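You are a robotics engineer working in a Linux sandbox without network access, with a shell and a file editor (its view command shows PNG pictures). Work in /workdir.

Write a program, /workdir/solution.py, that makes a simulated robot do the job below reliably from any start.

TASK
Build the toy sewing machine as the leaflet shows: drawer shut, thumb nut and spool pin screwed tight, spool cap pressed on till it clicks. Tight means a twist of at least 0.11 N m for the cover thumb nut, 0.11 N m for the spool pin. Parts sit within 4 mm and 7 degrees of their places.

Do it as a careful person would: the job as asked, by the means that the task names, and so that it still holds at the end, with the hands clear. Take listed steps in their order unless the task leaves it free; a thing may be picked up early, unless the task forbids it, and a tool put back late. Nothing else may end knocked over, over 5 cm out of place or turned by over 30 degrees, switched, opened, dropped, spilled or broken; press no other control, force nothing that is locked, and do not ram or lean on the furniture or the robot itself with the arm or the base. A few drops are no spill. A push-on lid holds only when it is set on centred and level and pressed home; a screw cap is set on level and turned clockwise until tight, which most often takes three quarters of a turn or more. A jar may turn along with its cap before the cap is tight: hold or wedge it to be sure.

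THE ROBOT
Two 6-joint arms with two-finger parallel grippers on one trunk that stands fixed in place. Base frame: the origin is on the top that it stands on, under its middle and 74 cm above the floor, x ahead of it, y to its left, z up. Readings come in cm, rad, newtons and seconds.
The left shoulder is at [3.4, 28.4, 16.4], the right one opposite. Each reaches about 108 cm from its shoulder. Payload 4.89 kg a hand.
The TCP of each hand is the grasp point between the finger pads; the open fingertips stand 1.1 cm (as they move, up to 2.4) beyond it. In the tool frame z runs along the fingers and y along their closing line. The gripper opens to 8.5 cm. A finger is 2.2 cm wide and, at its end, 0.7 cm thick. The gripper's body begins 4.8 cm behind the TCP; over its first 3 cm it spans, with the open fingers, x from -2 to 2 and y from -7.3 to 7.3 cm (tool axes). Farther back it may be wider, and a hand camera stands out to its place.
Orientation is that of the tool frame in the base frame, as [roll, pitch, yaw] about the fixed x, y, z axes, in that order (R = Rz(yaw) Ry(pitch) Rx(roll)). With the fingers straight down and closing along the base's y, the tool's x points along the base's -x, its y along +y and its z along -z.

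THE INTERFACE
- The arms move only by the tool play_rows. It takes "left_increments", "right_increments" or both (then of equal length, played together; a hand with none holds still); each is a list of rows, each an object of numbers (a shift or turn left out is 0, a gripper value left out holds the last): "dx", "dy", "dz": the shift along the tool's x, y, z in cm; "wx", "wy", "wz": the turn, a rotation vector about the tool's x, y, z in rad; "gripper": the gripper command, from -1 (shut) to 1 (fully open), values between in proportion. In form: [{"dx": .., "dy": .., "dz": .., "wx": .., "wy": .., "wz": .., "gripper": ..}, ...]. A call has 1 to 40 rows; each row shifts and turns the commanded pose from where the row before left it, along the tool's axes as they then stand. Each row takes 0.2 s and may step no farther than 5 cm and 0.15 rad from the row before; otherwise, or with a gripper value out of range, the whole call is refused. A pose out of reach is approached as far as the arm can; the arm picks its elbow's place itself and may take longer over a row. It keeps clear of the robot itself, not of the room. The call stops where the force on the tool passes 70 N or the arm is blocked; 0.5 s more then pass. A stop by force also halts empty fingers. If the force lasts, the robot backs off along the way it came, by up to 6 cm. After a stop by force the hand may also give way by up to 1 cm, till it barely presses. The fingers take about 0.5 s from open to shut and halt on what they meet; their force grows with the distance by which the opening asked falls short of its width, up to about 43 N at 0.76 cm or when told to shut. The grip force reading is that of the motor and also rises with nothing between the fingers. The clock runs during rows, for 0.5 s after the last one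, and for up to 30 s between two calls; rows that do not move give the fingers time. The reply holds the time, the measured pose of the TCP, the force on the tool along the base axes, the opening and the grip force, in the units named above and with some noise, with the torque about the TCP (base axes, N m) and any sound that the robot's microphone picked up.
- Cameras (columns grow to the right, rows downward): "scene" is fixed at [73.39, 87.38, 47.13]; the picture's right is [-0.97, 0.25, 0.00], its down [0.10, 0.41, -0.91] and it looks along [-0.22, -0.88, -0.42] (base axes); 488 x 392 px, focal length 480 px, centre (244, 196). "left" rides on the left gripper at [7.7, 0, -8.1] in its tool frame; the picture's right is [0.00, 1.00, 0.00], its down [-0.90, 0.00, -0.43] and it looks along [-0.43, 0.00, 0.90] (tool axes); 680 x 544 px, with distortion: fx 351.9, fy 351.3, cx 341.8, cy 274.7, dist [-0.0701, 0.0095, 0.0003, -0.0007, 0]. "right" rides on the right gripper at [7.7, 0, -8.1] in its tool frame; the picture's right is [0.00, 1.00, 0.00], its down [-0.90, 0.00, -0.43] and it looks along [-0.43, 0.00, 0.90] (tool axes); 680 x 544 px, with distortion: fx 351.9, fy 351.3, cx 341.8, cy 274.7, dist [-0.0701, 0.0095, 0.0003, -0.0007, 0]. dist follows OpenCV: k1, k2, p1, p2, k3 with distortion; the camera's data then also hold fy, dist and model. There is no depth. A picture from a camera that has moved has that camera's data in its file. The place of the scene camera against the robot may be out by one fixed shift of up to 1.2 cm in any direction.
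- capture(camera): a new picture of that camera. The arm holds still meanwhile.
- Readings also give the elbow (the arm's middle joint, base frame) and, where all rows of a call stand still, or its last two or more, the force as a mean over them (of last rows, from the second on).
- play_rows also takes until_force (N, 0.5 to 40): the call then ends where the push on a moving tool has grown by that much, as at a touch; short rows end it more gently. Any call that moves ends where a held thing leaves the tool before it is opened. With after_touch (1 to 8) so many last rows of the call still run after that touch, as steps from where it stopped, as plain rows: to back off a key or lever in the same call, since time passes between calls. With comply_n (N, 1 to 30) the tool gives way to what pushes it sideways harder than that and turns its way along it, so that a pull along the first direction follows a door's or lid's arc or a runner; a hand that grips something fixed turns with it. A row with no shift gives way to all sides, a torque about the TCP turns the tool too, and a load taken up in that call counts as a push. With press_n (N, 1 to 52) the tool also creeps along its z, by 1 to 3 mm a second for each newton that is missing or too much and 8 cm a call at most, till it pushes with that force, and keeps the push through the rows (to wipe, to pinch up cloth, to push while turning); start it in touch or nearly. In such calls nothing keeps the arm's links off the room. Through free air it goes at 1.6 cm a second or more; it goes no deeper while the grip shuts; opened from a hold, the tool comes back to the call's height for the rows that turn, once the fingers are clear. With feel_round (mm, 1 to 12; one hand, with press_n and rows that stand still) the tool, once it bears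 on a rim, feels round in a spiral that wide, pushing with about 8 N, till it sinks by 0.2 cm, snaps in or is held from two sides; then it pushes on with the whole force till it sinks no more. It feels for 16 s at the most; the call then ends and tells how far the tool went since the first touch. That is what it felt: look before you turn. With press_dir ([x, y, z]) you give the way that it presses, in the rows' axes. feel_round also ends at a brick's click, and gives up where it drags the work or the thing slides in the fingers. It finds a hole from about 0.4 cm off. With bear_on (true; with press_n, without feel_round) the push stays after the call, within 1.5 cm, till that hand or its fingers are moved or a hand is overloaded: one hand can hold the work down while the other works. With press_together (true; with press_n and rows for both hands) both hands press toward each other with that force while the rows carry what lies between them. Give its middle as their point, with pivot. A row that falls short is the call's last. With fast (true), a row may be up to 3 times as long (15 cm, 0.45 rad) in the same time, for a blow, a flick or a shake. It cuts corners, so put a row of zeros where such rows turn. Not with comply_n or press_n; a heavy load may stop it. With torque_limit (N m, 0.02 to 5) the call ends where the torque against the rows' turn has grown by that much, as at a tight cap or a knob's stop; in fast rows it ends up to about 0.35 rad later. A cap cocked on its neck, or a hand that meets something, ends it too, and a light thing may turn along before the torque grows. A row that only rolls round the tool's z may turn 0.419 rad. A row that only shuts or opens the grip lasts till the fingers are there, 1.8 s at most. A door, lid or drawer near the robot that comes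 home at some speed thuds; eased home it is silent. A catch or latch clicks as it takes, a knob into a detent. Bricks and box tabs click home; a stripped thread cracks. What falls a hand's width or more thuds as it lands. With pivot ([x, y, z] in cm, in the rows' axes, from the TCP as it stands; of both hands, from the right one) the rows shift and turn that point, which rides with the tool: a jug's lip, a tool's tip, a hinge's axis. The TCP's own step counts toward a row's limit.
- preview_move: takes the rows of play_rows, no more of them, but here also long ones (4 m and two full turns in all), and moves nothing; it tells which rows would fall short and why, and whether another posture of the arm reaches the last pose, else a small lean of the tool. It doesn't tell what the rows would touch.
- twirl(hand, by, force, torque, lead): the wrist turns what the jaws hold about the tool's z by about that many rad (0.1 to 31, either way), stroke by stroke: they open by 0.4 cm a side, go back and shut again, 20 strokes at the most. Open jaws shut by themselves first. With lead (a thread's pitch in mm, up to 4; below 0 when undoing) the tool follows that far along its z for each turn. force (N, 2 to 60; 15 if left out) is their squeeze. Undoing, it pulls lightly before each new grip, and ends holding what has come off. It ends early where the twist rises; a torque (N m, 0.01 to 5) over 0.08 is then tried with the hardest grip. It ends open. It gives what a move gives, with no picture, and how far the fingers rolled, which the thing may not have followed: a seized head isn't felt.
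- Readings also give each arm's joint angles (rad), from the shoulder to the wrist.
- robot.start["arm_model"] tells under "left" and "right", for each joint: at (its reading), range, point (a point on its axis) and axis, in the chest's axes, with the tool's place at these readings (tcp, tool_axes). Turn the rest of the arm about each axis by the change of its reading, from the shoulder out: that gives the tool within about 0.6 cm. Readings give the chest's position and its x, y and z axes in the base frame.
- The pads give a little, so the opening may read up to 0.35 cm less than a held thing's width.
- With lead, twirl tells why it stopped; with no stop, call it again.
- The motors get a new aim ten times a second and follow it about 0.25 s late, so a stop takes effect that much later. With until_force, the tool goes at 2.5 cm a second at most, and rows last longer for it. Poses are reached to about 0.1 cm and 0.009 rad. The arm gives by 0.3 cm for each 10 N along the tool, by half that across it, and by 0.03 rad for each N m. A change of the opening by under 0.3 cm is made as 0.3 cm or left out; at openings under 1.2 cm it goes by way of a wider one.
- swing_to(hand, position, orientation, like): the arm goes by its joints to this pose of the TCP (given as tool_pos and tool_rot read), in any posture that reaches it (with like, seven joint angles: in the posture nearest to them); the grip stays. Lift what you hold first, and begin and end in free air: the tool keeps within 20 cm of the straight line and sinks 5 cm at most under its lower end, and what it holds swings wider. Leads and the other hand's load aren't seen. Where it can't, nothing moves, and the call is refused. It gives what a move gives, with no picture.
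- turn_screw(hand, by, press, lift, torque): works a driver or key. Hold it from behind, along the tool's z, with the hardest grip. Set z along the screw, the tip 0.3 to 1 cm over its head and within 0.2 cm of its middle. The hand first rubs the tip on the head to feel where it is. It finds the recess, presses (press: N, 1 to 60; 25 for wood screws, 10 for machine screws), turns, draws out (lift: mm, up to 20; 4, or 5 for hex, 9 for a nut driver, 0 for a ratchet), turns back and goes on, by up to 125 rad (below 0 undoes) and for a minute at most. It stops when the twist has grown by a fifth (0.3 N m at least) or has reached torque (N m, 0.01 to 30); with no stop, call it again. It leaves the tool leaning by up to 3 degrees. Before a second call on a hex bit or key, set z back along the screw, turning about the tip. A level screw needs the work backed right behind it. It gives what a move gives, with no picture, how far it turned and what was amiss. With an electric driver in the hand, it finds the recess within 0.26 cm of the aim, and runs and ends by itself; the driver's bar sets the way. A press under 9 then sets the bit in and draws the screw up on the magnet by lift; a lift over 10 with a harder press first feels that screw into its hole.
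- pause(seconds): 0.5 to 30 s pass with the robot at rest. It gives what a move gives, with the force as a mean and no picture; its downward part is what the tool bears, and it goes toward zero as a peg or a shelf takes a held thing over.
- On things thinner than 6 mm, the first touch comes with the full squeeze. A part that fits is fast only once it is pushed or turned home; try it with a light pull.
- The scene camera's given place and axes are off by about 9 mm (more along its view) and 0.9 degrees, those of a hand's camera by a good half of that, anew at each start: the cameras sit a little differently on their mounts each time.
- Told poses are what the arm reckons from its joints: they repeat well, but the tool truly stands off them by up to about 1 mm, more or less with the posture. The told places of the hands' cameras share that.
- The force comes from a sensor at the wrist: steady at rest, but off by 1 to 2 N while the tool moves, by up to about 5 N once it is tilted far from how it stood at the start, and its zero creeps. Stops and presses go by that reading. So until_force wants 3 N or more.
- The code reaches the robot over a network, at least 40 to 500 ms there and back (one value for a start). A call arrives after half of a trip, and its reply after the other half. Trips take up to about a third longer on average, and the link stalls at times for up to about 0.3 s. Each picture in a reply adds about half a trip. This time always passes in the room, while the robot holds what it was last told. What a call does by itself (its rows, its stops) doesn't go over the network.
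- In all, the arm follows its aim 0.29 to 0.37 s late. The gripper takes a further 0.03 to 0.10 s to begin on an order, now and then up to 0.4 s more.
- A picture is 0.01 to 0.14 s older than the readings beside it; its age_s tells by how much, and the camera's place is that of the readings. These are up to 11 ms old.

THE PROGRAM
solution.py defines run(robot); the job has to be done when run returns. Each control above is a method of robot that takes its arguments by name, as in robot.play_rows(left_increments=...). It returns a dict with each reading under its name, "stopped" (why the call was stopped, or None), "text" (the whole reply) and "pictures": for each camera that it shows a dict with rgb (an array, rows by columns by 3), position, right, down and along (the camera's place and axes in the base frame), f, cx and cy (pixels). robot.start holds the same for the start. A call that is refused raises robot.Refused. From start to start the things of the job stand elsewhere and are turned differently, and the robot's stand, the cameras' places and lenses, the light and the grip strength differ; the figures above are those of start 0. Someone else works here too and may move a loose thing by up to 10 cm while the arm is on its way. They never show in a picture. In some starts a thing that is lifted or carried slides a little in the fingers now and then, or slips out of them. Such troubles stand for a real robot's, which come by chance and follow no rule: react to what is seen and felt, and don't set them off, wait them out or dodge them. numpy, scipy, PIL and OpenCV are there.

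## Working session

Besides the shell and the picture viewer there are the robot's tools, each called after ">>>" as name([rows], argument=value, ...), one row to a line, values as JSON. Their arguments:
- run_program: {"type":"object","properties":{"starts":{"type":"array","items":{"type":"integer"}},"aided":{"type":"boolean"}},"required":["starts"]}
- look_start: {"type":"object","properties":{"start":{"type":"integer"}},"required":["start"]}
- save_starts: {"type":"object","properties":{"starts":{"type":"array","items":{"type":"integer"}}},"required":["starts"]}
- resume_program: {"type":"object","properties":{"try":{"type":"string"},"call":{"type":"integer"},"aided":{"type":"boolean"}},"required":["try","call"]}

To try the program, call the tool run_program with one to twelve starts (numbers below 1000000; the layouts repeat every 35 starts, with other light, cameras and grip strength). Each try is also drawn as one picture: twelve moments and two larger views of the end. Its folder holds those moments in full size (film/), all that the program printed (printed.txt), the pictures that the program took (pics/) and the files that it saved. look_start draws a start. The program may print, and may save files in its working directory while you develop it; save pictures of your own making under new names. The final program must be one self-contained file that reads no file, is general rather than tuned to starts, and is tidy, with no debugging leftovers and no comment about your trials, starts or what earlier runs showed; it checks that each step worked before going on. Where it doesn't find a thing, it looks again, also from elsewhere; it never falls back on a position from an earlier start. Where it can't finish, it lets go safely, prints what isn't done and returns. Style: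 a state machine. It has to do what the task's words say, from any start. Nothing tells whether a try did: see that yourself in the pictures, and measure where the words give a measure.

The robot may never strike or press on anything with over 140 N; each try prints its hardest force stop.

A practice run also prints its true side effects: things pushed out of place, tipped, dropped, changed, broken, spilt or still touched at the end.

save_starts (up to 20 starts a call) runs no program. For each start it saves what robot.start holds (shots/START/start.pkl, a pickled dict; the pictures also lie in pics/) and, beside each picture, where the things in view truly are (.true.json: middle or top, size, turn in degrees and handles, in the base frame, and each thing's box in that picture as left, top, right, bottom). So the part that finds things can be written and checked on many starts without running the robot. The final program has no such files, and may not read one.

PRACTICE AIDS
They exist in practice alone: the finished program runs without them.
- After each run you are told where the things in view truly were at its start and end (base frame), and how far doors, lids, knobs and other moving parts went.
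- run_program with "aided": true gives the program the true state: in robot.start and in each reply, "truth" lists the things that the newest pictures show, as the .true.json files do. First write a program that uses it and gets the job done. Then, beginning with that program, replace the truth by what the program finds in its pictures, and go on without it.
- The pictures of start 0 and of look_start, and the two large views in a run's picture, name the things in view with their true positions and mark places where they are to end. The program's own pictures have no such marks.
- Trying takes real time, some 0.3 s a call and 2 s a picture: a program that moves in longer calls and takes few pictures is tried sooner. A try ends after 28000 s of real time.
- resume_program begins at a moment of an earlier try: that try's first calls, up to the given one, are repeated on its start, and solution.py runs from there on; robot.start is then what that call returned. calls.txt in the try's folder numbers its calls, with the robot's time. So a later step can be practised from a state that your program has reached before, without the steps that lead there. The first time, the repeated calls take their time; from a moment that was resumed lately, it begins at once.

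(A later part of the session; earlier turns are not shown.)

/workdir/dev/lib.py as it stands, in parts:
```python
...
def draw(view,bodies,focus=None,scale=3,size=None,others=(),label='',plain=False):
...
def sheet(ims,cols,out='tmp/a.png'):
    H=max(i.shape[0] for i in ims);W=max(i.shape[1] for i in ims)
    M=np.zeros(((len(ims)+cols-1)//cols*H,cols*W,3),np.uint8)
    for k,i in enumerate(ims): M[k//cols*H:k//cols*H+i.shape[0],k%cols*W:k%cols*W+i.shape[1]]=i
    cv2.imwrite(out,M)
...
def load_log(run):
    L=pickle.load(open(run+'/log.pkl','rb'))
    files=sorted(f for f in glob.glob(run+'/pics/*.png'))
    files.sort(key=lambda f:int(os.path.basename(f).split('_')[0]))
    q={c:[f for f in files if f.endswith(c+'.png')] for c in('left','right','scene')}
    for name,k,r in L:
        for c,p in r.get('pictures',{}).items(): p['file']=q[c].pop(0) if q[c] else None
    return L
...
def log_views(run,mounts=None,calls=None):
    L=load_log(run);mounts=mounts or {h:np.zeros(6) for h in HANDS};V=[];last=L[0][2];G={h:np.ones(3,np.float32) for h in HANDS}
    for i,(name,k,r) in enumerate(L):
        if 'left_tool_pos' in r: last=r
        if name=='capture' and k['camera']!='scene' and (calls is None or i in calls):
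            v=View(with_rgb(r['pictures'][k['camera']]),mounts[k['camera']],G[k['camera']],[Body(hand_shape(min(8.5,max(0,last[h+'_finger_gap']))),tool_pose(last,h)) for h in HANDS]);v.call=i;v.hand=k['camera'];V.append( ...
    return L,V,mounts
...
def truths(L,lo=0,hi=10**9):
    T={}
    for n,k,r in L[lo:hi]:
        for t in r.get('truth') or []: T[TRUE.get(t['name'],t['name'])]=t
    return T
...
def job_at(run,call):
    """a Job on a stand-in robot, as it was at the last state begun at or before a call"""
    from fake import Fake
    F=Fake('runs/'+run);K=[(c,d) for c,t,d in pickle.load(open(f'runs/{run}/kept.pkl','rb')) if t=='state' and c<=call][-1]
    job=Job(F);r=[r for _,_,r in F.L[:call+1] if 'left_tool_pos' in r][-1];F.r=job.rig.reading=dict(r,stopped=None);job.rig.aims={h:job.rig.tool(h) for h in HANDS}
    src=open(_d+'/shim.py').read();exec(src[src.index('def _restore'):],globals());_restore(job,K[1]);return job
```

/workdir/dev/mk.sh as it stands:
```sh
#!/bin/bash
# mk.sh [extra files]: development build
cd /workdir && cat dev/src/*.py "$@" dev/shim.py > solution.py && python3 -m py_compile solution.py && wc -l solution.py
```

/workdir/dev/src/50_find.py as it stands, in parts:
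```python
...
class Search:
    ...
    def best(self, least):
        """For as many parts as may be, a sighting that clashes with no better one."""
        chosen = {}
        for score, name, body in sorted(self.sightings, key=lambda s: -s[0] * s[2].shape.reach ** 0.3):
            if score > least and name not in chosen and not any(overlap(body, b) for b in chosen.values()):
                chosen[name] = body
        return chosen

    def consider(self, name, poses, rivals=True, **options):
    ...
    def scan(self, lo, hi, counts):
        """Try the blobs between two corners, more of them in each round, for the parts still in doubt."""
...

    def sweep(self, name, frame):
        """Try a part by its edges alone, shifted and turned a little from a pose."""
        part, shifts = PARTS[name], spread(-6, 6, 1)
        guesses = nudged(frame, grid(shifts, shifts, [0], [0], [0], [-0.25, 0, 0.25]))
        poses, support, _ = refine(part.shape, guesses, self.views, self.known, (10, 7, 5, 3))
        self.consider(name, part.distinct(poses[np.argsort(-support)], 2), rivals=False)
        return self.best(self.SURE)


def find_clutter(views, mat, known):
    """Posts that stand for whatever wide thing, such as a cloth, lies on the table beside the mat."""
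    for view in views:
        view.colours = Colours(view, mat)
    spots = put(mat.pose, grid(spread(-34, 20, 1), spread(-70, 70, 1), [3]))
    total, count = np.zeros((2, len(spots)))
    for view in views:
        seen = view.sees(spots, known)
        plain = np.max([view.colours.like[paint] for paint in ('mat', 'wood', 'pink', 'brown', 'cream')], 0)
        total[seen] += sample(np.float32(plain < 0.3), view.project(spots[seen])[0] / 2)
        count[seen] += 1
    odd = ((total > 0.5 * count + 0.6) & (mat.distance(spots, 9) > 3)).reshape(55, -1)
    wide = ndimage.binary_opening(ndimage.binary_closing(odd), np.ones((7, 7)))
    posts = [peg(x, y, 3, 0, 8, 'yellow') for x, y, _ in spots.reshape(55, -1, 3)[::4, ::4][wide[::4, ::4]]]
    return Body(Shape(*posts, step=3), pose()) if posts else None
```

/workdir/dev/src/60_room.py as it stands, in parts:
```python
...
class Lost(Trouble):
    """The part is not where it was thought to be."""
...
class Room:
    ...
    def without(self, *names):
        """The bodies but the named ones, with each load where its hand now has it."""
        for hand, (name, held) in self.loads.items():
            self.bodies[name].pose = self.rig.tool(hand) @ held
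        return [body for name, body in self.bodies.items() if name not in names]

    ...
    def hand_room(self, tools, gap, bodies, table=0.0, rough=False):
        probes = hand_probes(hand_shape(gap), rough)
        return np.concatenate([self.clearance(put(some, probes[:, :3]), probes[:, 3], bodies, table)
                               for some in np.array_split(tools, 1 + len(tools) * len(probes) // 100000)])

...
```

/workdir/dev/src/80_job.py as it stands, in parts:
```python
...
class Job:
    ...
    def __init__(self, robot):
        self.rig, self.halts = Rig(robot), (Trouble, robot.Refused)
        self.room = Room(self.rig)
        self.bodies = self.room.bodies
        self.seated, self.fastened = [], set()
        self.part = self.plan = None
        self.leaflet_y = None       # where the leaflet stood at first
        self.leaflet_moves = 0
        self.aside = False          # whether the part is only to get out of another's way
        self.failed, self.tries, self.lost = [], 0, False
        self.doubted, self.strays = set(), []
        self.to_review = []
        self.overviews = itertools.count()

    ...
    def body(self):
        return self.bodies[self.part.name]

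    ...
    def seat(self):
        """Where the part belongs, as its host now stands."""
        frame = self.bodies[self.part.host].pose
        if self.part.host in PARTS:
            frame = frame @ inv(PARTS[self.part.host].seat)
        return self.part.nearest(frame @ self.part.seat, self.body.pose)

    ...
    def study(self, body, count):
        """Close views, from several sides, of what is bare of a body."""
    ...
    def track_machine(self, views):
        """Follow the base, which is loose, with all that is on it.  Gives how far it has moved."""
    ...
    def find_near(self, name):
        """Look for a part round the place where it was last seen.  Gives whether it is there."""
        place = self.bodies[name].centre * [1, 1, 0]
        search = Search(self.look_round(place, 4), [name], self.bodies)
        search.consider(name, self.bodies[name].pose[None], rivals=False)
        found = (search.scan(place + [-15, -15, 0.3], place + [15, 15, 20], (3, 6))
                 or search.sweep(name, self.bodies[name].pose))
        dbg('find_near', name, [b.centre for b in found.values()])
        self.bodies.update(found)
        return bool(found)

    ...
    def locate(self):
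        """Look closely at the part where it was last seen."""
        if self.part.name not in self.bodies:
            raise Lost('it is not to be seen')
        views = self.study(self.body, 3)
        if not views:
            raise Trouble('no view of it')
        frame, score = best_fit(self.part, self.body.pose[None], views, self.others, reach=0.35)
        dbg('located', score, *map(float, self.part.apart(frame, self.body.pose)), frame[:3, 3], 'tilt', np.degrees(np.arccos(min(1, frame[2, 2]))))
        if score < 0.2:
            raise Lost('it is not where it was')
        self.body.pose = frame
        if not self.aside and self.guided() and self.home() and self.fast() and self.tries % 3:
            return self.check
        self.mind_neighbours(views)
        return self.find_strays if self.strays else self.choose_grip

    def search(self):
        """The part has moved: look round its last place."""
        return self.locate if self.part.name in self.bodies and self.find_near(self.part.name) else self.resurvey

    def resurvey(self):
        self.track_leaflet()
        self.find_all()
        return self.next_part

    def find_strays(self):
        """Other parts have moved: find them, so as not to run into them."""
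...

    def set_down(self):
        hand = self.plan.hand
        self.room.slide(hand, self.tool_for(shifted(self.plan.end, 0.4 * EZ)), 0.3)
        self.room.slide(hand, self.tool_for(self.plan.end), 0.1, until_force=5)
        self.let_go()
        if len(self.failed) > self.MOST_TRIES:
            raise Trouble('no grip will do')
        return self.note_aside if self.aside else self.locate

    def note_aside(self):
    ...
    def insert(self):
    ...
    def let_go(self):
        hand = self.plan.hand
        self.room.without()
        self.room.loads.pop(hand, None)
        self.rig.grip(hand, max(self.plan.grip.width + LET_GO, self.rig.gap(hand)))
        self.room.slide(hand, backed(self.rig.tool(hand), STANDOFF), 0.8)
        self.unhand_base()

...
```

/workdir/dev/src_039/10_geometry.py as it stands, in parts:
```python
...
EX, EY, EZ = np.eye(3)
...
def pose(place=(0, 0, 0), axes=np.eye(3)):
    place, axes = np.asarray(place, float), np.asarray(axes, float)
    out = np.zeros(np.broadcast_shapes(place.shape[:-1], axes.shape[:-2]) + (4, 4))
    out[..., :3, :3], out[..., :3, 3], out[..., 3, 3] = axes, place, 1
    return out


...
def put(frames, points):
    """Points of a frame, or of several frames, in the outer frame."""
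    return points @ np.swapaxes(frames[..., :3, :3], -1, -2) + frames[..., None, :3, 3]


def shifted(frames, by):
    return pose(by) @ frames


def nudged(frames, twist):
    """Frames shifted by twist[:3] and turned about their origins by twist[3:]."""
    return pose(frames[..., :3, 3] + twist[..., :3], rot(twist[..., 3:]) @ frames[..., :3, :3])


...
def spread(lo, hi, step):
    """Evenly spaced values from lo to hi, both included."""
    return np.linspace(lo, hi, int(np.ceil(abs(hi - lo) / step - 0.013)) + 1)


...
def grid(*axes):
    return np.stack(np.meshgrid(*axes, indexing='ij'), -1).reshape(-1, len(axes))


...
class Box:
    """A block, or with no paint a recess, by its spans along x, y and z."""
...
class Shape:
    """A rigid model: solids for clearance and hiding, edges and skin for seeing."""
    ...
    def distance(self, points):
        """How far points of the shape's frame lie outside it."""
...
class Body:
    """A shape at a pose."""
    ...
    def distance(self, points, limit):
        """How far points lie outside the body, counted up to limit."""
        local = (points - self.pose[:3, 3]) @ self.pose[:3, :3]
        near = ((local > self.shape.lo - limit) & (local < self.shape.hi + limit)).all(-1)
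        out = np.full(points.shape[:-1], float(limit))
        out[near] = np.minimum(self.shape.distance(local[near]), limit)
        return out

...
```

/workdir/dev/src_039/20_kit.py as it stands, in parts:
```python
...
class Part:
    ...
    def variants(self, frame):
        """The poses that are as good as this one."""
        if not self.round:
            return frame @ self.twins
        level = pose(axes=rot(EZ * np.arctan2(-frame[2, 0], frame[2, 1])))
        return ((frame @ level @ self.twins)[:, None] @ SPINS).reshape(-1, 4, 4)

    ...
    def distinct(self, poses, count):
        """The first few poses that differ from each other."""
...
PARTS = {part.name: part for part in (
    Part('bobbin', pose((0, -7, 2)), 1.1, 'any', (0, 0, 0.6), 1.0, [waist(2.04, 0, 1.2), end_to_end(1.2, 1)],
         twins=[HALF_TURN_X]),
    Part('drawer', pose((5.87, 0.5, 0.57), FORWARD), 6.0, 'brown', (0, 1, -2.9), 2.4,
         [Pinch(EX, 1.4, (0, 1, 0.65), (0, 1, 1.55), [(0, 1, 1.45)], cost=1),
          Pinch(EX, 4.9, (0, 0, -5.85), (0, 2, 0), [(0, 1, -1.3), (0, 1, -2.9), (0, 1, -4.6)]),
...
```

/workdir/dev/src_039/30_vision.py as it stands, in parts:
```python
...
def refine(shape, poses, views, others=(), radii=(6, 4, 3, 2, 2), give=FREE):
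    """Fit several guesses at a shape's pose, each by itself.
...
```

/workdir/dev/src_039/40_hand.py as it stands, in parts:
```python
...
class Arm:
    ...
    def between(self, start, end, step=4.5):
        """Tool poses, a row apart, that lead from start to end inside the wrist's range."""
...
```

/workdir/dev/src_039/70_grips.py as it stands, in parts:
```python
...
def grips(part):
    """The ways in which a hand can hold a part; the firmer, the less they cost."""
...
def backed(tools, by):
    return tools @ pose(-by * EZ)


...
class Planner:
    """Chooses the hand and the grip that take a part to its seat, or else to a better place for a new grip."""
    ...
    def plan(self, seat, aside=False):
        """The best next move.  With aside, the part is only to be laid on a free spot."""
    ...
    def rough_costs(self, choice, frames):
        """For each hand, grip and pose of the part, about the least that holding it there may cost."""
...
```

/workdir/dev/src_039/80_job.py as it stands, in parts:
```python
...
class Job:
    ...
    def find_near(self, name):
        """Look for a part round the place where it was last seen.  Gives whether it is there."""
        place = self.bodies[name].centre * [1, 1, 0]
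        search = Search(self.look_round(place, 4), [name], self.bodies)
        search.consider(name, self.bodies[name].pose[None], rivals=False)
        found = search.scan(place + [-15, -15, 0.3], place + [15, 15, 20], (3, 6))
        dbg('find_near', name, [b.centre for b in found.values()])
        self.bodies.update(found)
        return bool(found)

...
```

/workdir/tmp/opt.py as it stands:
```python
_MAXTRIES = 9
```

```bash
cd /workdir && python3 - <<'E'
from dev.ed import *
between(50,'    def sweep(self, name, frame):','\n\ndef find_clutter','''    def sweep(self, name, frame):
        """Try a part that is still in doubt by its edges alone, shifted and turned a little from a pose."""
        part, shifts = PARTS[name], spread(-6, 6, 1)
        if name not in self.best(self.SURE):
            guesses = nudged(frame, grid(shifts, shifts, [0], [0], [0], [-0.25, 0, 0.25]))
            poses, support, _ = refine(part.shape, guesses, self.views, self.known, (10, 7, 5, 3))
            self.consider(name, part.distinct(poses[np.argsort(-support)], 2), rivals=False)
        return self.best(self.SURE)
''')
sub(80,'''        found = (search.scan(place + [-15, -15, 0.3], place + [15, 15, 20], (3, 6))
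                 or search.sweep(name, self.bodies[name].pose))
''','''        found = search.scan(place + [-15, -15, 0.3], place + [15, 15, 20], (3, 6))
        found.update(search.sweep(name, self.bodies[name].pose))
''')
between(80,'    def search(self):','    def resurvey','''    def search(self):
        """The part has moved: look round its last place, then round the one where it was first missed."""
        if self.part.name in self.bodies:
            for frame in (self.body.pose, self.missed.setdefault(self.part.name, self.body.pose)):
                self.body.pose = frame
                if self.find_near(self.part.name):
                    return self.locate
        return self.resurvey

''')
sub(80,'''            raise Lost('it is not where it was')
        self.body.pose = frame
''','''            raise Lost('it is not where it was')
        self.body.pose = frame
        self.missed.pop(self.part.name, None)
''')
sub(80,'''        self.doubted, self.strays = set(), []
''','''        self.doubted, self.strays, self.missed = set(), [], {}
''')
E
dev/mk.sh tmp/opt.py tmp/res.py
```

```text
2738 solution.py
```

>>> resume_program(try="034_start37", call=521, aided=true)

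```text
start 37: the program ran to its end; ended at 1977 s after 130 calls; force stops 0; side effects: toy plate is still touched; toy arm is still touched; picture: runs/043_start37/film.png
truly, at the start (base frame, cm): toy drawer middle [62.0, -32.2, 2.0], turned 10.0 degrees; toy bobbin middle [35.6, 15.7, 1.6], turned -27.0 degrees; toy needle plate middle [59.5, -15.0, 2.2], turned 90.0 degrees; toy thimble middle [61.0, 19.1, 2.1], turned -113.0 degrees; toy pincushion middle [54.3, 21.0, 2.5], turned -64.0 degrees; toy pillar middle [35.3, 22.6, 4.9], turned 67.0 degrees; tension knob middle [57.4, 36.5, 4.0], turned 90.0 degrees; toy arm middle [38.5, -20.6, 4.6], turned 90.0 degrees; handwheel shaft middle [52.0, -19.9, 4.1], turned 90.0 degrees; top cover middle [45.5, -23.0, 1.7], turned 90.0 degrees; needle bar middle [39.0, 32.4, 6.0], turned 90.0 degrees; presser bar middle [39.0, 37.6, 6.7], turned 90.0 degrees; toy spool middle [31.3, 32.4, 1.5], turned -89.0 degrees; cover thumb nut middle [43.2, 30.7, 1.7], turned 148.0 degrees; spool pin middle [44.9, 38.8, 2.2], turned 104.0 degrees; spool cap middle [59.4, 12.3, 1.7], turned -159.0 degrees
truly, at the end (base frame, cm): toy drawer middle [48.9, 10.3, 3.1], turned 110.0 degrees; toy bobbin middle [48.0, 2.0, 4.4], turned 25.0 degrees; toy needle plate middle [47.5, -0.5, 9.3], turned -74.0 degrees; toy thimble middle [49.3, 10.6, 6.0], turned -119.0 degrees; toy pincushion middle [41.4, 7.7, 6.4], turned -68.0 degrees; toy pillar middle [43.0, 15.3, 8.5], turned 111.0 degrees; tension knob middle [45.1, 16.0, 8.3], turned 107.0 degrees; toy arm middle [45.4, 8.8, 13.4], turned 110.0 degrees; handwheel shaft middle [44.6, 13.1, 13.5], turned 110.0 degrees; top cover middle [44.4, 11.4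, 15.1], turned 110.0 degrees; needle bar middle [39.0, 32.4, 6.0], turned 90.0 degrees; presser bar middle [39.0, 37.6, 6.7], turned 90.0 degrees; toy spool middle [31.3, 32.4, 1.5], turned -89.0 degrees; cover thumb nut middle [44.5, 8.2, 16.6], turned 102.0 degrees; spool pin middle [42.2, 14.4, 19.3], turned -82.0 degrees; spool cap middle [59.4, 12.3, 1.7], turned -159.0 degrees
plate: it is not in its seat
plate: it is not where it was
plate: it has slid in the fingers, or its seat has moved
plate: it has slid in the fingers, or its seat has moved
plate: no clear way for the left hand
plate: it has slid in the fingers, or its seat has moved
plate: no clear way for the left hand
plate: no clear way for the left hand
plate: no clear way for the left hand
dev stop
calls 131 cpu 91
```

```bash
cd /workdir && cat runs/043*/notes.txt | cut -c1-200 | sed -n 40,130p; cat dev/src/20_kit.py | grep -n -i -A12 "'arm':"
```

```text
[47 31s] aligned: in tool [ 0.04   0.003 -0.04  -0.008 -0.006 -0.002]
[47 31s] == plate set_down
[51 31s] == plate locate
[58 32s] located 0.659 0.017 0.012 [52.041 26.01   1.961] tilt 179.519
[58 32s] neighbour spool 1 0.429
[58 32s] neighbour cap 1 0.517
[58 32s] == plate choose_grip
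[58 36s] plan left False 6.531 0.876 4.800 6.800 [-0.948 -0.319 -0.004  0.002  0.008 -1.   ] [-0.948 -0.319 -0.     0.     0.    -1.   ]
[58 36s] == plate pick
[62 37s] before pick [0.665] [110.] 6.800
[62 37s] neighbour cap 1 0.591
[65 37s] gripped 4.790 [ 0.25 -0.41 -0.07] 44.500
[65 37s] == plate lift
[66 37s] == plate carry
[67 37s] == plate align
[71 37s] held [0.705 0.705 0.705] 2
[71 37s] aligned: in tool [ 0.007 -0.009  0.029  0.004 -0.003 -0.   ]
[71 37s] == plate set_down
[75 37s] == plate locate
[82 38s] located 0.582 0.052 0.014 [58.041 21.983  1.013] tilt 0.753
[82 38s] neighbour cap 1 0.385
[82 38s] == plate choose_grip
[82 44s] plan left False 8.739 1.461 4.800 6.800 [ 0.818  0.285 -0.501 -0.478 -0.15  -0.866] [-0.25  -0.433  0.866 -0.433 -0.75  -0.5  ]
[82 44s] == plate pick
[86 44s] before pick [0.761] [110.] 6.800
[86 44s] neighbour cap 1 0.510
[89 44s] gripped 4.790 [-0.1  -0.38  0.1 ] 44.400
[89 44s] == plate lift
[90 44s] == plate carry
[91 44s] == plate align
[95 44s] held [0.602 0.6   0.601] 2
[95 44s] aligned: in tool [-0.133 -0.006  0.017 -0.011 -0.002  0.015]
[95 44s] == plate set_down
[99 44s] == plate locate
[106 45s] located 0.571 0.061 0.009 [57.784 21.574  4.843] tilt 89.961
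[106 45s] neighbour cap 1 0.505
[106 45s] == plate choose_grip
[106 46s] plan left True 2.639 0.575 4.800 6.800 [ 0.352  0.614 -0.707 -0.348 -0.615 -0.708] [-0.121  0.697  0.707 -0.121  0.697 -0.707]
[106 46s] == plate pick
[109 46s] before pick [0.663] [106.] 6.800
[109 46s] neighbour cap 1 0.454
[112 46s] gripped 4.790 [ 0.36 -0.53 -1.31] 43.800
[112 46s] == plate lift
[113 46s] == plate carry
[114 49s] == plate align
[117 50s] look: no way right
[122 52s] machine 0.455 [0.948 1.197 0.108]
[122 53s] swing -0.024 271.862 248.490
[122 53s] held [0.556 0.572 0.57 ] 3
[122 53s] aligned: in tool [0.007 0.005 0.105 0.002 0.006 0.004]
[122 53s] TROUBLE it has slid in the fingers, or its seat has moved
[122 53s] == plate recover
[122 53s] == plate withdraw
[123 54s]   >> play_rows {'until_force': 15} left hand out of reach, approached as far as the arm can: row 14 (row 14: the arm would meet the other arm; short by 0.5 cm and 0.0 rad) F [0.2, 0.0, -4.9]
[123 54s] == plate put_back
[123 59s] TROUBLE no clear way for the left hand
[123 59s] == plate recover
[123 59s] == plate withdraw
[124 60s]   >> play_rows {'until_force': 15} left hand out of reach, approached as far as the arm can: row 1 (row 1: the arm would meet the other arm; short by 0.4 cm and 0.0 rad) F [1.0, -0.7, -4.0] 
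[124 60s] == plate choose_grip
[124 60s] plan left True 1.086 0 4.800 6.800 [-0.118  0.701  0.703 -0.115  0.694 -0.711] [-0.201  0.683  0.703 -0.193  0.676 -0.712]
[124 60s] == plate carry
[125 60s] == plate align
[126 61s] look: no way right
[126 61s] look: no way right
[126 62s] look: no way right
[126 63s] look: no way right
[126 63s] look: no way right
[126 64s] look: no way right
[126 65s] look: no way right
[126 65s] look: no way right
[126 66s] look: no way right
[126 67s] look: no way right
[126 67s] look: no way right
[126 68s] look: no way right
[126 69s] look: no way right
[126 69s] look: no way right
[126 70s] look: no way right
[126 71s] look: no way right
[127 71s] look: no way right
[127 72s] look: no way right
[127 73s] look: no way right
[127 73s] look: no way right
[127 74s] look: no way right
[127 74s] look: no way right
[127 75s] look: no way right
[127 75s] look: no way right
[127 75s] machine 0.481 [-1.132 -0.571  0.   ]
[127 76s] swing 0.006 8.605 6.683
[127 76s] held [0.196 0.305 0.313] 1
[127 76s] aligned: in tool [ 0.247 -0.059 -0.274 -0.05  -0.039 -0.05 ]
78:    'arm': Shape(
79-        Box((-2.1, 2.1), (-9.7, -4.55), (-2, 4), 'pink'),
80-        Box((-2.1, 2.1), (-4.55, 9.5), (0, 2.6), 'pink'),
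81-        Box((0.35, 1.25), (-3, 9.5), (1.4, 2.6)),
82-        Box((0, 1.6), (1.95, 2.85), (1.1, 2.6)),
83-        peg(-1, -0.5, 0.28, 2.6, 5.1, 'steel', 0.08),
84-        Hole((-1, 6, 2.6), EZ, 0.35), Hole((-1, 6, 0), -EZ, 0.35), Hole((0.8, 8.3, 0), -EZ, 0.45),
85-        *[Hole((x, y, z), way, 0.35) for x, y in ((-0.7, -5.9), (0.7, -8.2))
86-          for z, way in ((-2, -EZ), (4, EZ))], step=0.45),
87-    'shaft': Shape(Turned([
88-        (0, -12.62, 'steel'), (0.4, -12.62, 'steel'), (0.4, -7.75, 'brass'), (0.71, -7.75, 'brass'),
89-        (0.71, -6.95, 'brass'), (0.4, -6.95, 'steel'), (0.4, 0, 'red'), (2.6, 0, 'red'), (2.8, 0.2, 'red'),
90-        (2.8, 1.2, 'red'), (2.6, 1.4, 'red'), (0, 1.4, '')]), step=0.35),
```

View /workdir/runs/043_start37/film.png

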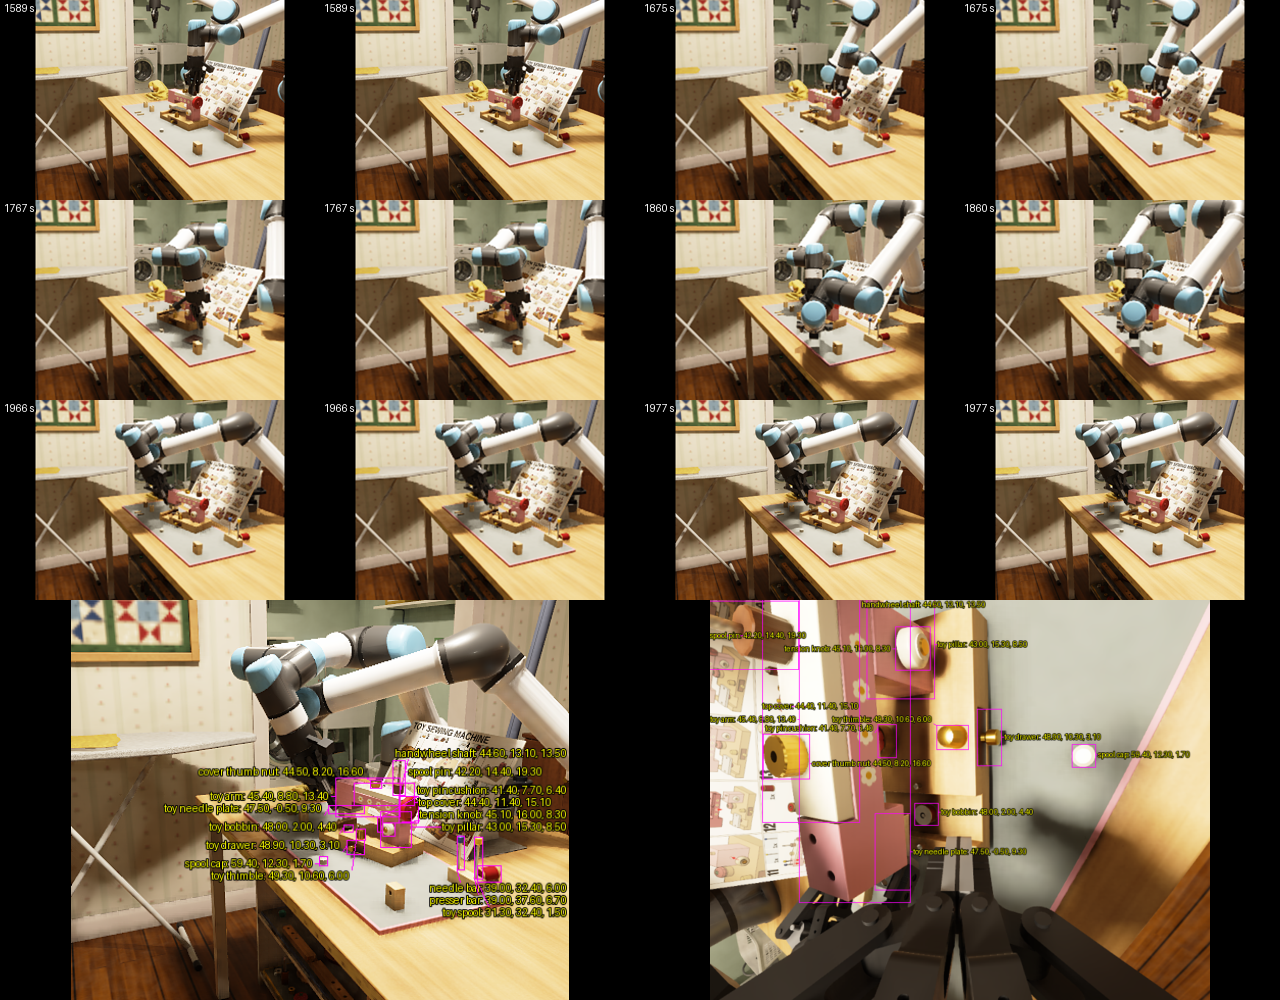

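```bash
cd /workdir && sed -n 1,95p dev/src/70_grips.py
```

```text
# ---------------------------------------------------------------------- grips

STANDOFF, HOVER, LET_GO = 3.0, 1.2, 0.8


@dataclass(eq=False)
class Grip:
    tool: np.ndarray      # the tool's pose in the part's frame
    width: float
    cost: float
    axial: bool           # whether the tool's z runs down the part's own


@functools.lru_cache(None)
def grips(part):
    """The ways in which a hand can hold a part; the firmer, the less they cost."""
    found, palm = [], Shape(PALM)
    for pinch in part.pinches:
        patch = grid(*[spread(a, b, 0.1) for a, b in zip(pinch.lo, pinch.hi)])
        tip, fingers = finger_tip(pinch.width), hand_probes(hand_shape(pinch.width + LET_GO), True)
        ahead = -EZ if pinch.axis[2] == 0 else -EY
        sides = (1,) if part.round and pinch.axis[2] == 0 else (1, -1)
        asides, depths = (0, -0.45, 0.45), (-0.1, 0.15, 0.38, 0.6, 0.85, 1.3)
        if len(patch) < 25:
            asides, depths = (0, -0.25, 0.25, -0.5, 0.5), (-0.1, 0.03, 0.15, 0.27, 0.42, 0.6, 0.85, 1.3)
        for (rank, aim), side, angle in itertools.product(
                enumerate(pinch.aims or [patch.mean(0)]), sides, np.arange(24) * np.pi / 12):
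            axes = np.array([np.cross(side * pinch.axis, ahead), side * pinch.axis, ahead]).T @ rot(angle * EY)
            for aside, deep in itertools.product(asides, depths):
                tool = pose(aim, axes) @ pose((aside, 0, deep - tip))
                touch = put(inv(tool), patch)[:, [0, 2]] - [0, tip]
                touch = touch[(np.abs(touch - [0, -1.85]) < [1.05, 1.8]).all(1)]
                if len(touch) < 5 or (part.shape.distance(put(tool, fingers[:, :3])) - fingers[:, 3]).min() < 0.12:
                    continue
                if palm.distance(put(inv(tool), part.shape.skin[::2])).min() < 0.35:
                    continue
                across, along = np.abs(touch.mean(0))
                cost = 0.2 / norm(touch.std(0)) + 0.2 / along + 0.4 * across + max(along - 1.3, 0)
                axial = angle == aside == pinch.cost == 0
                found.append(Grip(tool, pinch.width, cost + 0.25 * rank + pinch.cost, axial))
    return found


def backed(tools, by):
    return tools @ pose(-by * EZ)


@dataclass
class Plan:
    hand: str
    grip: Grip
    opening: float
    start: np.ndarray     # the part's pose where it is taken
    end: np.ndarray       # and where it is let go
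    path: np.ndarray      # from there to where it hovers before
    final: bool           # whether it goes to its seat
    short: float          # and how far short of that it is let go
    cost: float


class Planner:
    """Chooses the hand and the grip that take a part to its seat, or else to a better place for a new grip."""

    FIRM = ('mat', 'base', 'holders')

    def __init__(self, room, part, seated, failed, ignored=()):
        self.room, self.part, self.failed = room, part, failed
        self.body, self.others = room.bodies[part.name], room.without(part.name, *ignored)
        self.way = room.bodies['base'].pose[:3, :3] @ part.way
        self.short = part.short if part.finish == 'shut' else 0
        self.firm = [room.bodies[name] for name in (*self.FIRM, *seated)]
        self.loose = [body for body in self.others if body not in self.firm]
        self.way_out = room.way_out(part)
        self.kept_free = [] if 'drawer' in seated else [Body(DRAWER_WAY, room.bodies['base'].pose)]

    def plan(self, seat, aside=False):
        """The best next move.  With aside, the part is only to be laid on a free spot."""
        if self.pinned():
            return None
        choice = every = grips(self.part)
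        for hand, (_, held) in self.room.loads.items():
            axial = abs(held[2, 2]) > 0.99 and norm(held[:2, 3]) < 0.5
            choice = [Grip(inv(held), round(self.room.rig.gap(hand), 1), 0, axial)]
        best = None
        for short in sorted({self.short, self.short + self.part.sinks}):
            ends = self.part.variants(shifted(seat, short * self.way))
            if not (aside or best):
                best = self.search(list(filter(self.seats, choice)), ends, short)
        if best and best.cost < 4.5:
            return best
        some = [grip for i, grip in enumerate(every) if grip.axial or i * 0.618034 % 1 * len(every) < 700]
        holding = np.array([grip.cost for grip in some])
        ahead = np.where(list(map(self.seats, some)), 1.4 * holding + self.rough_costs(some, ends).min(2), np.inf)
        for rests in filter(len, self.rests(seat)):
            onward = np.zeros(len(rests))
```

```bash
cd /workdir && cat > tmp/t73.py <<'E'
import sys;sys.path.insert(0,'dev')
from lib import *
job=job_at('043_start37',82)
P=Planner(job.room,job.part,job.seated,[])
ends=job.part.variants(job.seat());G=grips(job.part)
print(len(G),len(ends))
C=P.rough_costs(G,ends)
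out=[]
for i,g in enumerate(G):
    for j in np.nonzero(np.isfinite(C[:,i].min(0)))[0]:
        t=ends[j]@g.tool
        r=job.room.hand_room(np.array([t,shifted(t,2*EZ),backed(t,3)]),g.width,P.others,rough=False)
        out.append((1.4*g.cost+C[:,i,j].min(),C[:,i,j],g.cost,g.width,r,t[:3,2],t[:3,0]))
out.sort(key=lambda o:o[0])
print(len(out))
for o in [o for o in out if o[4].min()>0.45][:60:4]: print(*o)
E
python3 tmp/t73.py
```

```text
4144 4
220
```

```bash
cd /workdir && sed -i 's/if o\[4\].min()>0.45\]\[:60:4\]/if o[4][1]>0.3][:80:4]/' tmp/t73.py && python3 tmp/t73.py
```

```text
4144 4
220
3.100492864447998 [3.067 1.989] 0.793667661179271 4.8 [-0.449  0.402  0.348] [-0.148  0.853 -0.5  ] [-0.085  0.493  0.866]
3.6431727832713814 [3.271 2.193] 1.0358699559080198 4.8 [-0.135  0.464  1.336] [-0.148  0.853 -0.5  ] [-0.085  0.493  0.866]
3.9931727832713806 [3.271 2.193] 1.2858699559080198 4.8 [-0.135  0.464  1.336] [-0.148  0.853 -0.5  ] [-0.085  0.493  0.866]
```

```bash
cd /workdir && cat > tmp/t74.py <<'E'
import sys;sys.path.insert(0,'dev')
from lib import *
L=load_log('runs/043_start37')
for i in range(112,124):
    n,k,r=L[i];T=truths(L,i,i+1)
    print(i,n,[(a,len(b)) for a,b in k.items() if 'incre' in a],r.get('left_tool_pos'),r.get('left_wrist_force'),r.get('right_tool_pos'),r.get('right_wrist_force'),[(T[p].get('middle'),T[p].get('yaw')) for p in ('arm',) if p in T])
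job=job_at('043_start37',114)
L,V,m=log_views('runs/043_start37',job.rig.mounts,range(115,123))
job.room.without()
big=Body(Shape(Box((-8,8),(-8,8),(-1,1),'wood'),step=2),job.body.pose)
sheet([draw(v,[job.bodies['arm']],big,size=450,others=job.others,label=str(v.call)) for v in V],2)
E
python3 tmp/t74.py
```

```text
112 play_rows [('left_increments', 3)] [58.57, 22.97, 6.59] [0.5, -0.8, -1.5] [33.05, -55.0, 45.92] [0.1, -0.3, 0.2] [(None, 105.0)]
113 play_rows [('left_increments', 6)] [58.55, 22.95, 9.04] [0.5, -0.6, -2.9] [33.05, -55.0, 45.91] [0.3, -0.3, 0.2] [(None, 105.0)]
114 play_rows [('left_increments', 37)] [45.94, -3.56, 7.96] [1.9, -4.8, -1.9] [33.08, -54.96, 45.91] [0.3, -0.3, 0.4] [(None, 106.0)]
115 capture [] None None None None [(None, 106.0)]
116 play_rows [('right_increments', 31)] [45.92, -3.54, 7.95] [1.2, -2.9, -2.7] [60.83, -5.24, 9.72] [0.0, 0.7, -0.7] [(None, 106.0)]
117 capture [] None None None None [(None, 106.0)]
118 play_rows [('right_increments', 12)] [45.92, -3.55, 7.96] [1.1, -3.3, -2.5] [59.32, -1.12, 13.91] [0.9, 0.4, -0.7] [(None, 106.0)]
119 capture [] None None None None [(None, 106.0)]
120 capture [] None None None None [(None, 106.0)]
121 play_rows [('right_increments', 7)] [45.93, -3.55, 7.96] [1.3, -2.2, -2.8] [57.24, 7.28, 17.33] [0.1, 0.2, -1.2] [(None, 106.0)]
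122 capture [] None None None None [(None, 106.0)]
123 play_rows [('left_increments', 20)] [45.93, -3.48, 14.21] [0.2, 0.0, -4.9] [57.24, 7.28, 17.32] [0.4, 0.2, -1.2] [(None, 106.0)]
```

View /workdir/tmp/a.png

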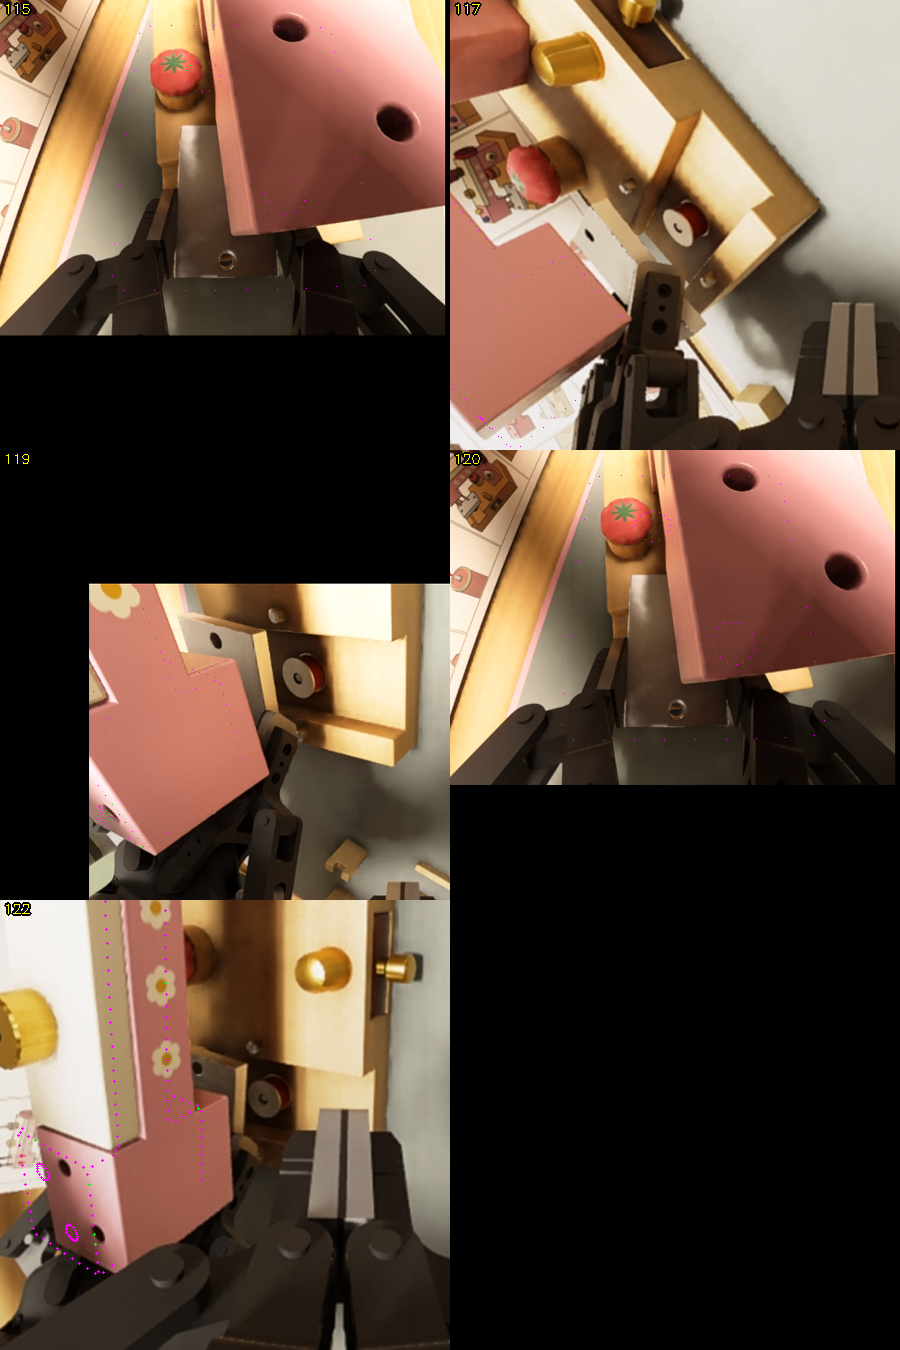

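```bash
cd /workdir && python3 - <<'E'
from dev.ed import *
sub(80,'''        self.let_go()
        if len(self.failed) > self.MOST_TRIES:
''','''        self.let_go()
        if any(body.distance(put(self.plan.start, self.part.shape.skin), 2).min() < 1 for body in self.machine):
            self.track_machine(self.study(self.bodies['base'], 2))
        if len(self.failed) > self.MOST_TRIES:
''')
sub(80,'''    def set_down(self):
''','''    def set_down(self):
        """Lay the part on the mat.  If it came from close by the machine, see whether that has moved."""
''')
E
dev/mk.sh tmp/opt.py tmp/res.py
```

```text
2741 solution.py
```

>>> resume_program(try="034_start37", call=521, aided=true)

```text
start 37: the program ran to its end; ended at 2076 s after 166 calls; force stops 0; side effects: toy plate is still touched; picture: runs/044_start37/film.png
truly, at the start (base frame, cm): toy drawer middle [62.0, -32.2, 2.0], turned 10.0 degrees; toy bobbin middle [35.6, 15.7, 1.6], turned -27.0 degrees; toy needle plate middle [59.5, -15.0, 2.2], turned 90.0 degrees; toy thimble middle [61.0, 19.1, 2.1], turned -113.0 degrees; toy pincushion middle [54.3, 21.0, 2.5], turned -64.0 degrees; toy pillar middle [35.3, 22.6, 4.9], turned 67.0 degrees; tension knob middle [57.4, 36.5, 4.0], turned 90.0 degrees; toy arm middle [38.5, -20.6, 4.6], turned 90.0 degrees; handwheel shaft middle [52.0, -19.9, 4.1], turned 90.0 degrees; top cover middle [45.5, -23.0, 1.7], turned 90.0 degrees; needle bar middle [39.0, 32.4, 6.0], turned 90.0 degrees; presser bar middle [39.0, 37.6, 6.7], turned 90.0 degrees; toy spool middle [31.3, 32.4, 1.5], turned -89.0 degrees; cover thumb nut middle [43.2, 30.7, 1.7], turned 148.0 degrees; spool pin middle [44.9, 38.8, 2.2], turned 104.0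 degrees; spool cap middle [59.4, 12.3, 1.7], turned -159.0 degrees
truly, at the end (base frame, cm): toy needle plate middle [58.0, 21.7, 7.3], turned 44.0 degrees; toy thimble middle [49.5, 7.6, 5.5], turned -123.0 degrees; toy pincushion middle [41.4, 5.4, 5.9], turned -72.0 degrees; toy pillar middle [43.6, 12.8, 8.3], turned 106.0 degrees; tension knob middle [45.8, 13.3, 8.1], turned 101.0 degrees; toy arm middle [45.5, 5.9, 12.9], turned 106.0 degrees; handwheel shaft middle [45.1, 10.2, 13.2], turned 106.0 degrees; top cover middle [44.7, 8.4, 14.7], turned 105.0 degrees; needle bar middle [39.0, 32.4, 6.0], turned 90.0 degrees; presser bar middle [39.0, 37.6, 6.7], turned 90.0 degrees; toy spool middle [31.3, 32.4, 1.5], turned -89.0 degrees; cover thumb nut middle [44.6, 5.2, 16.1], turned 98.0 degrees; spool pin middle [42.8, 11.5, 19.1], turned -86.0 degrees; spool cap middle [59.4, 12.3, 1.7], turned -159.0 degrees; toy machine project board middle [49.0, 5.0, 2.6], turned 90.0 degrees; toy machine bed middle [45.5, 6.0, 8.8], turned 106.0 degrees
plate: it is not in its seat
plate: it is not where it was
plate: it has slid in the fingers, or its seat has moved
plate: it has slid in the fingers, or its seat has moved
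plate: no clear way for the left hand
plate: no clear way for the left hand
plate: no clear way for the left hand
plate: no clear way for the left hand
plate: no clear way for the left hand
dev stop
calls 167 cpu 75
```

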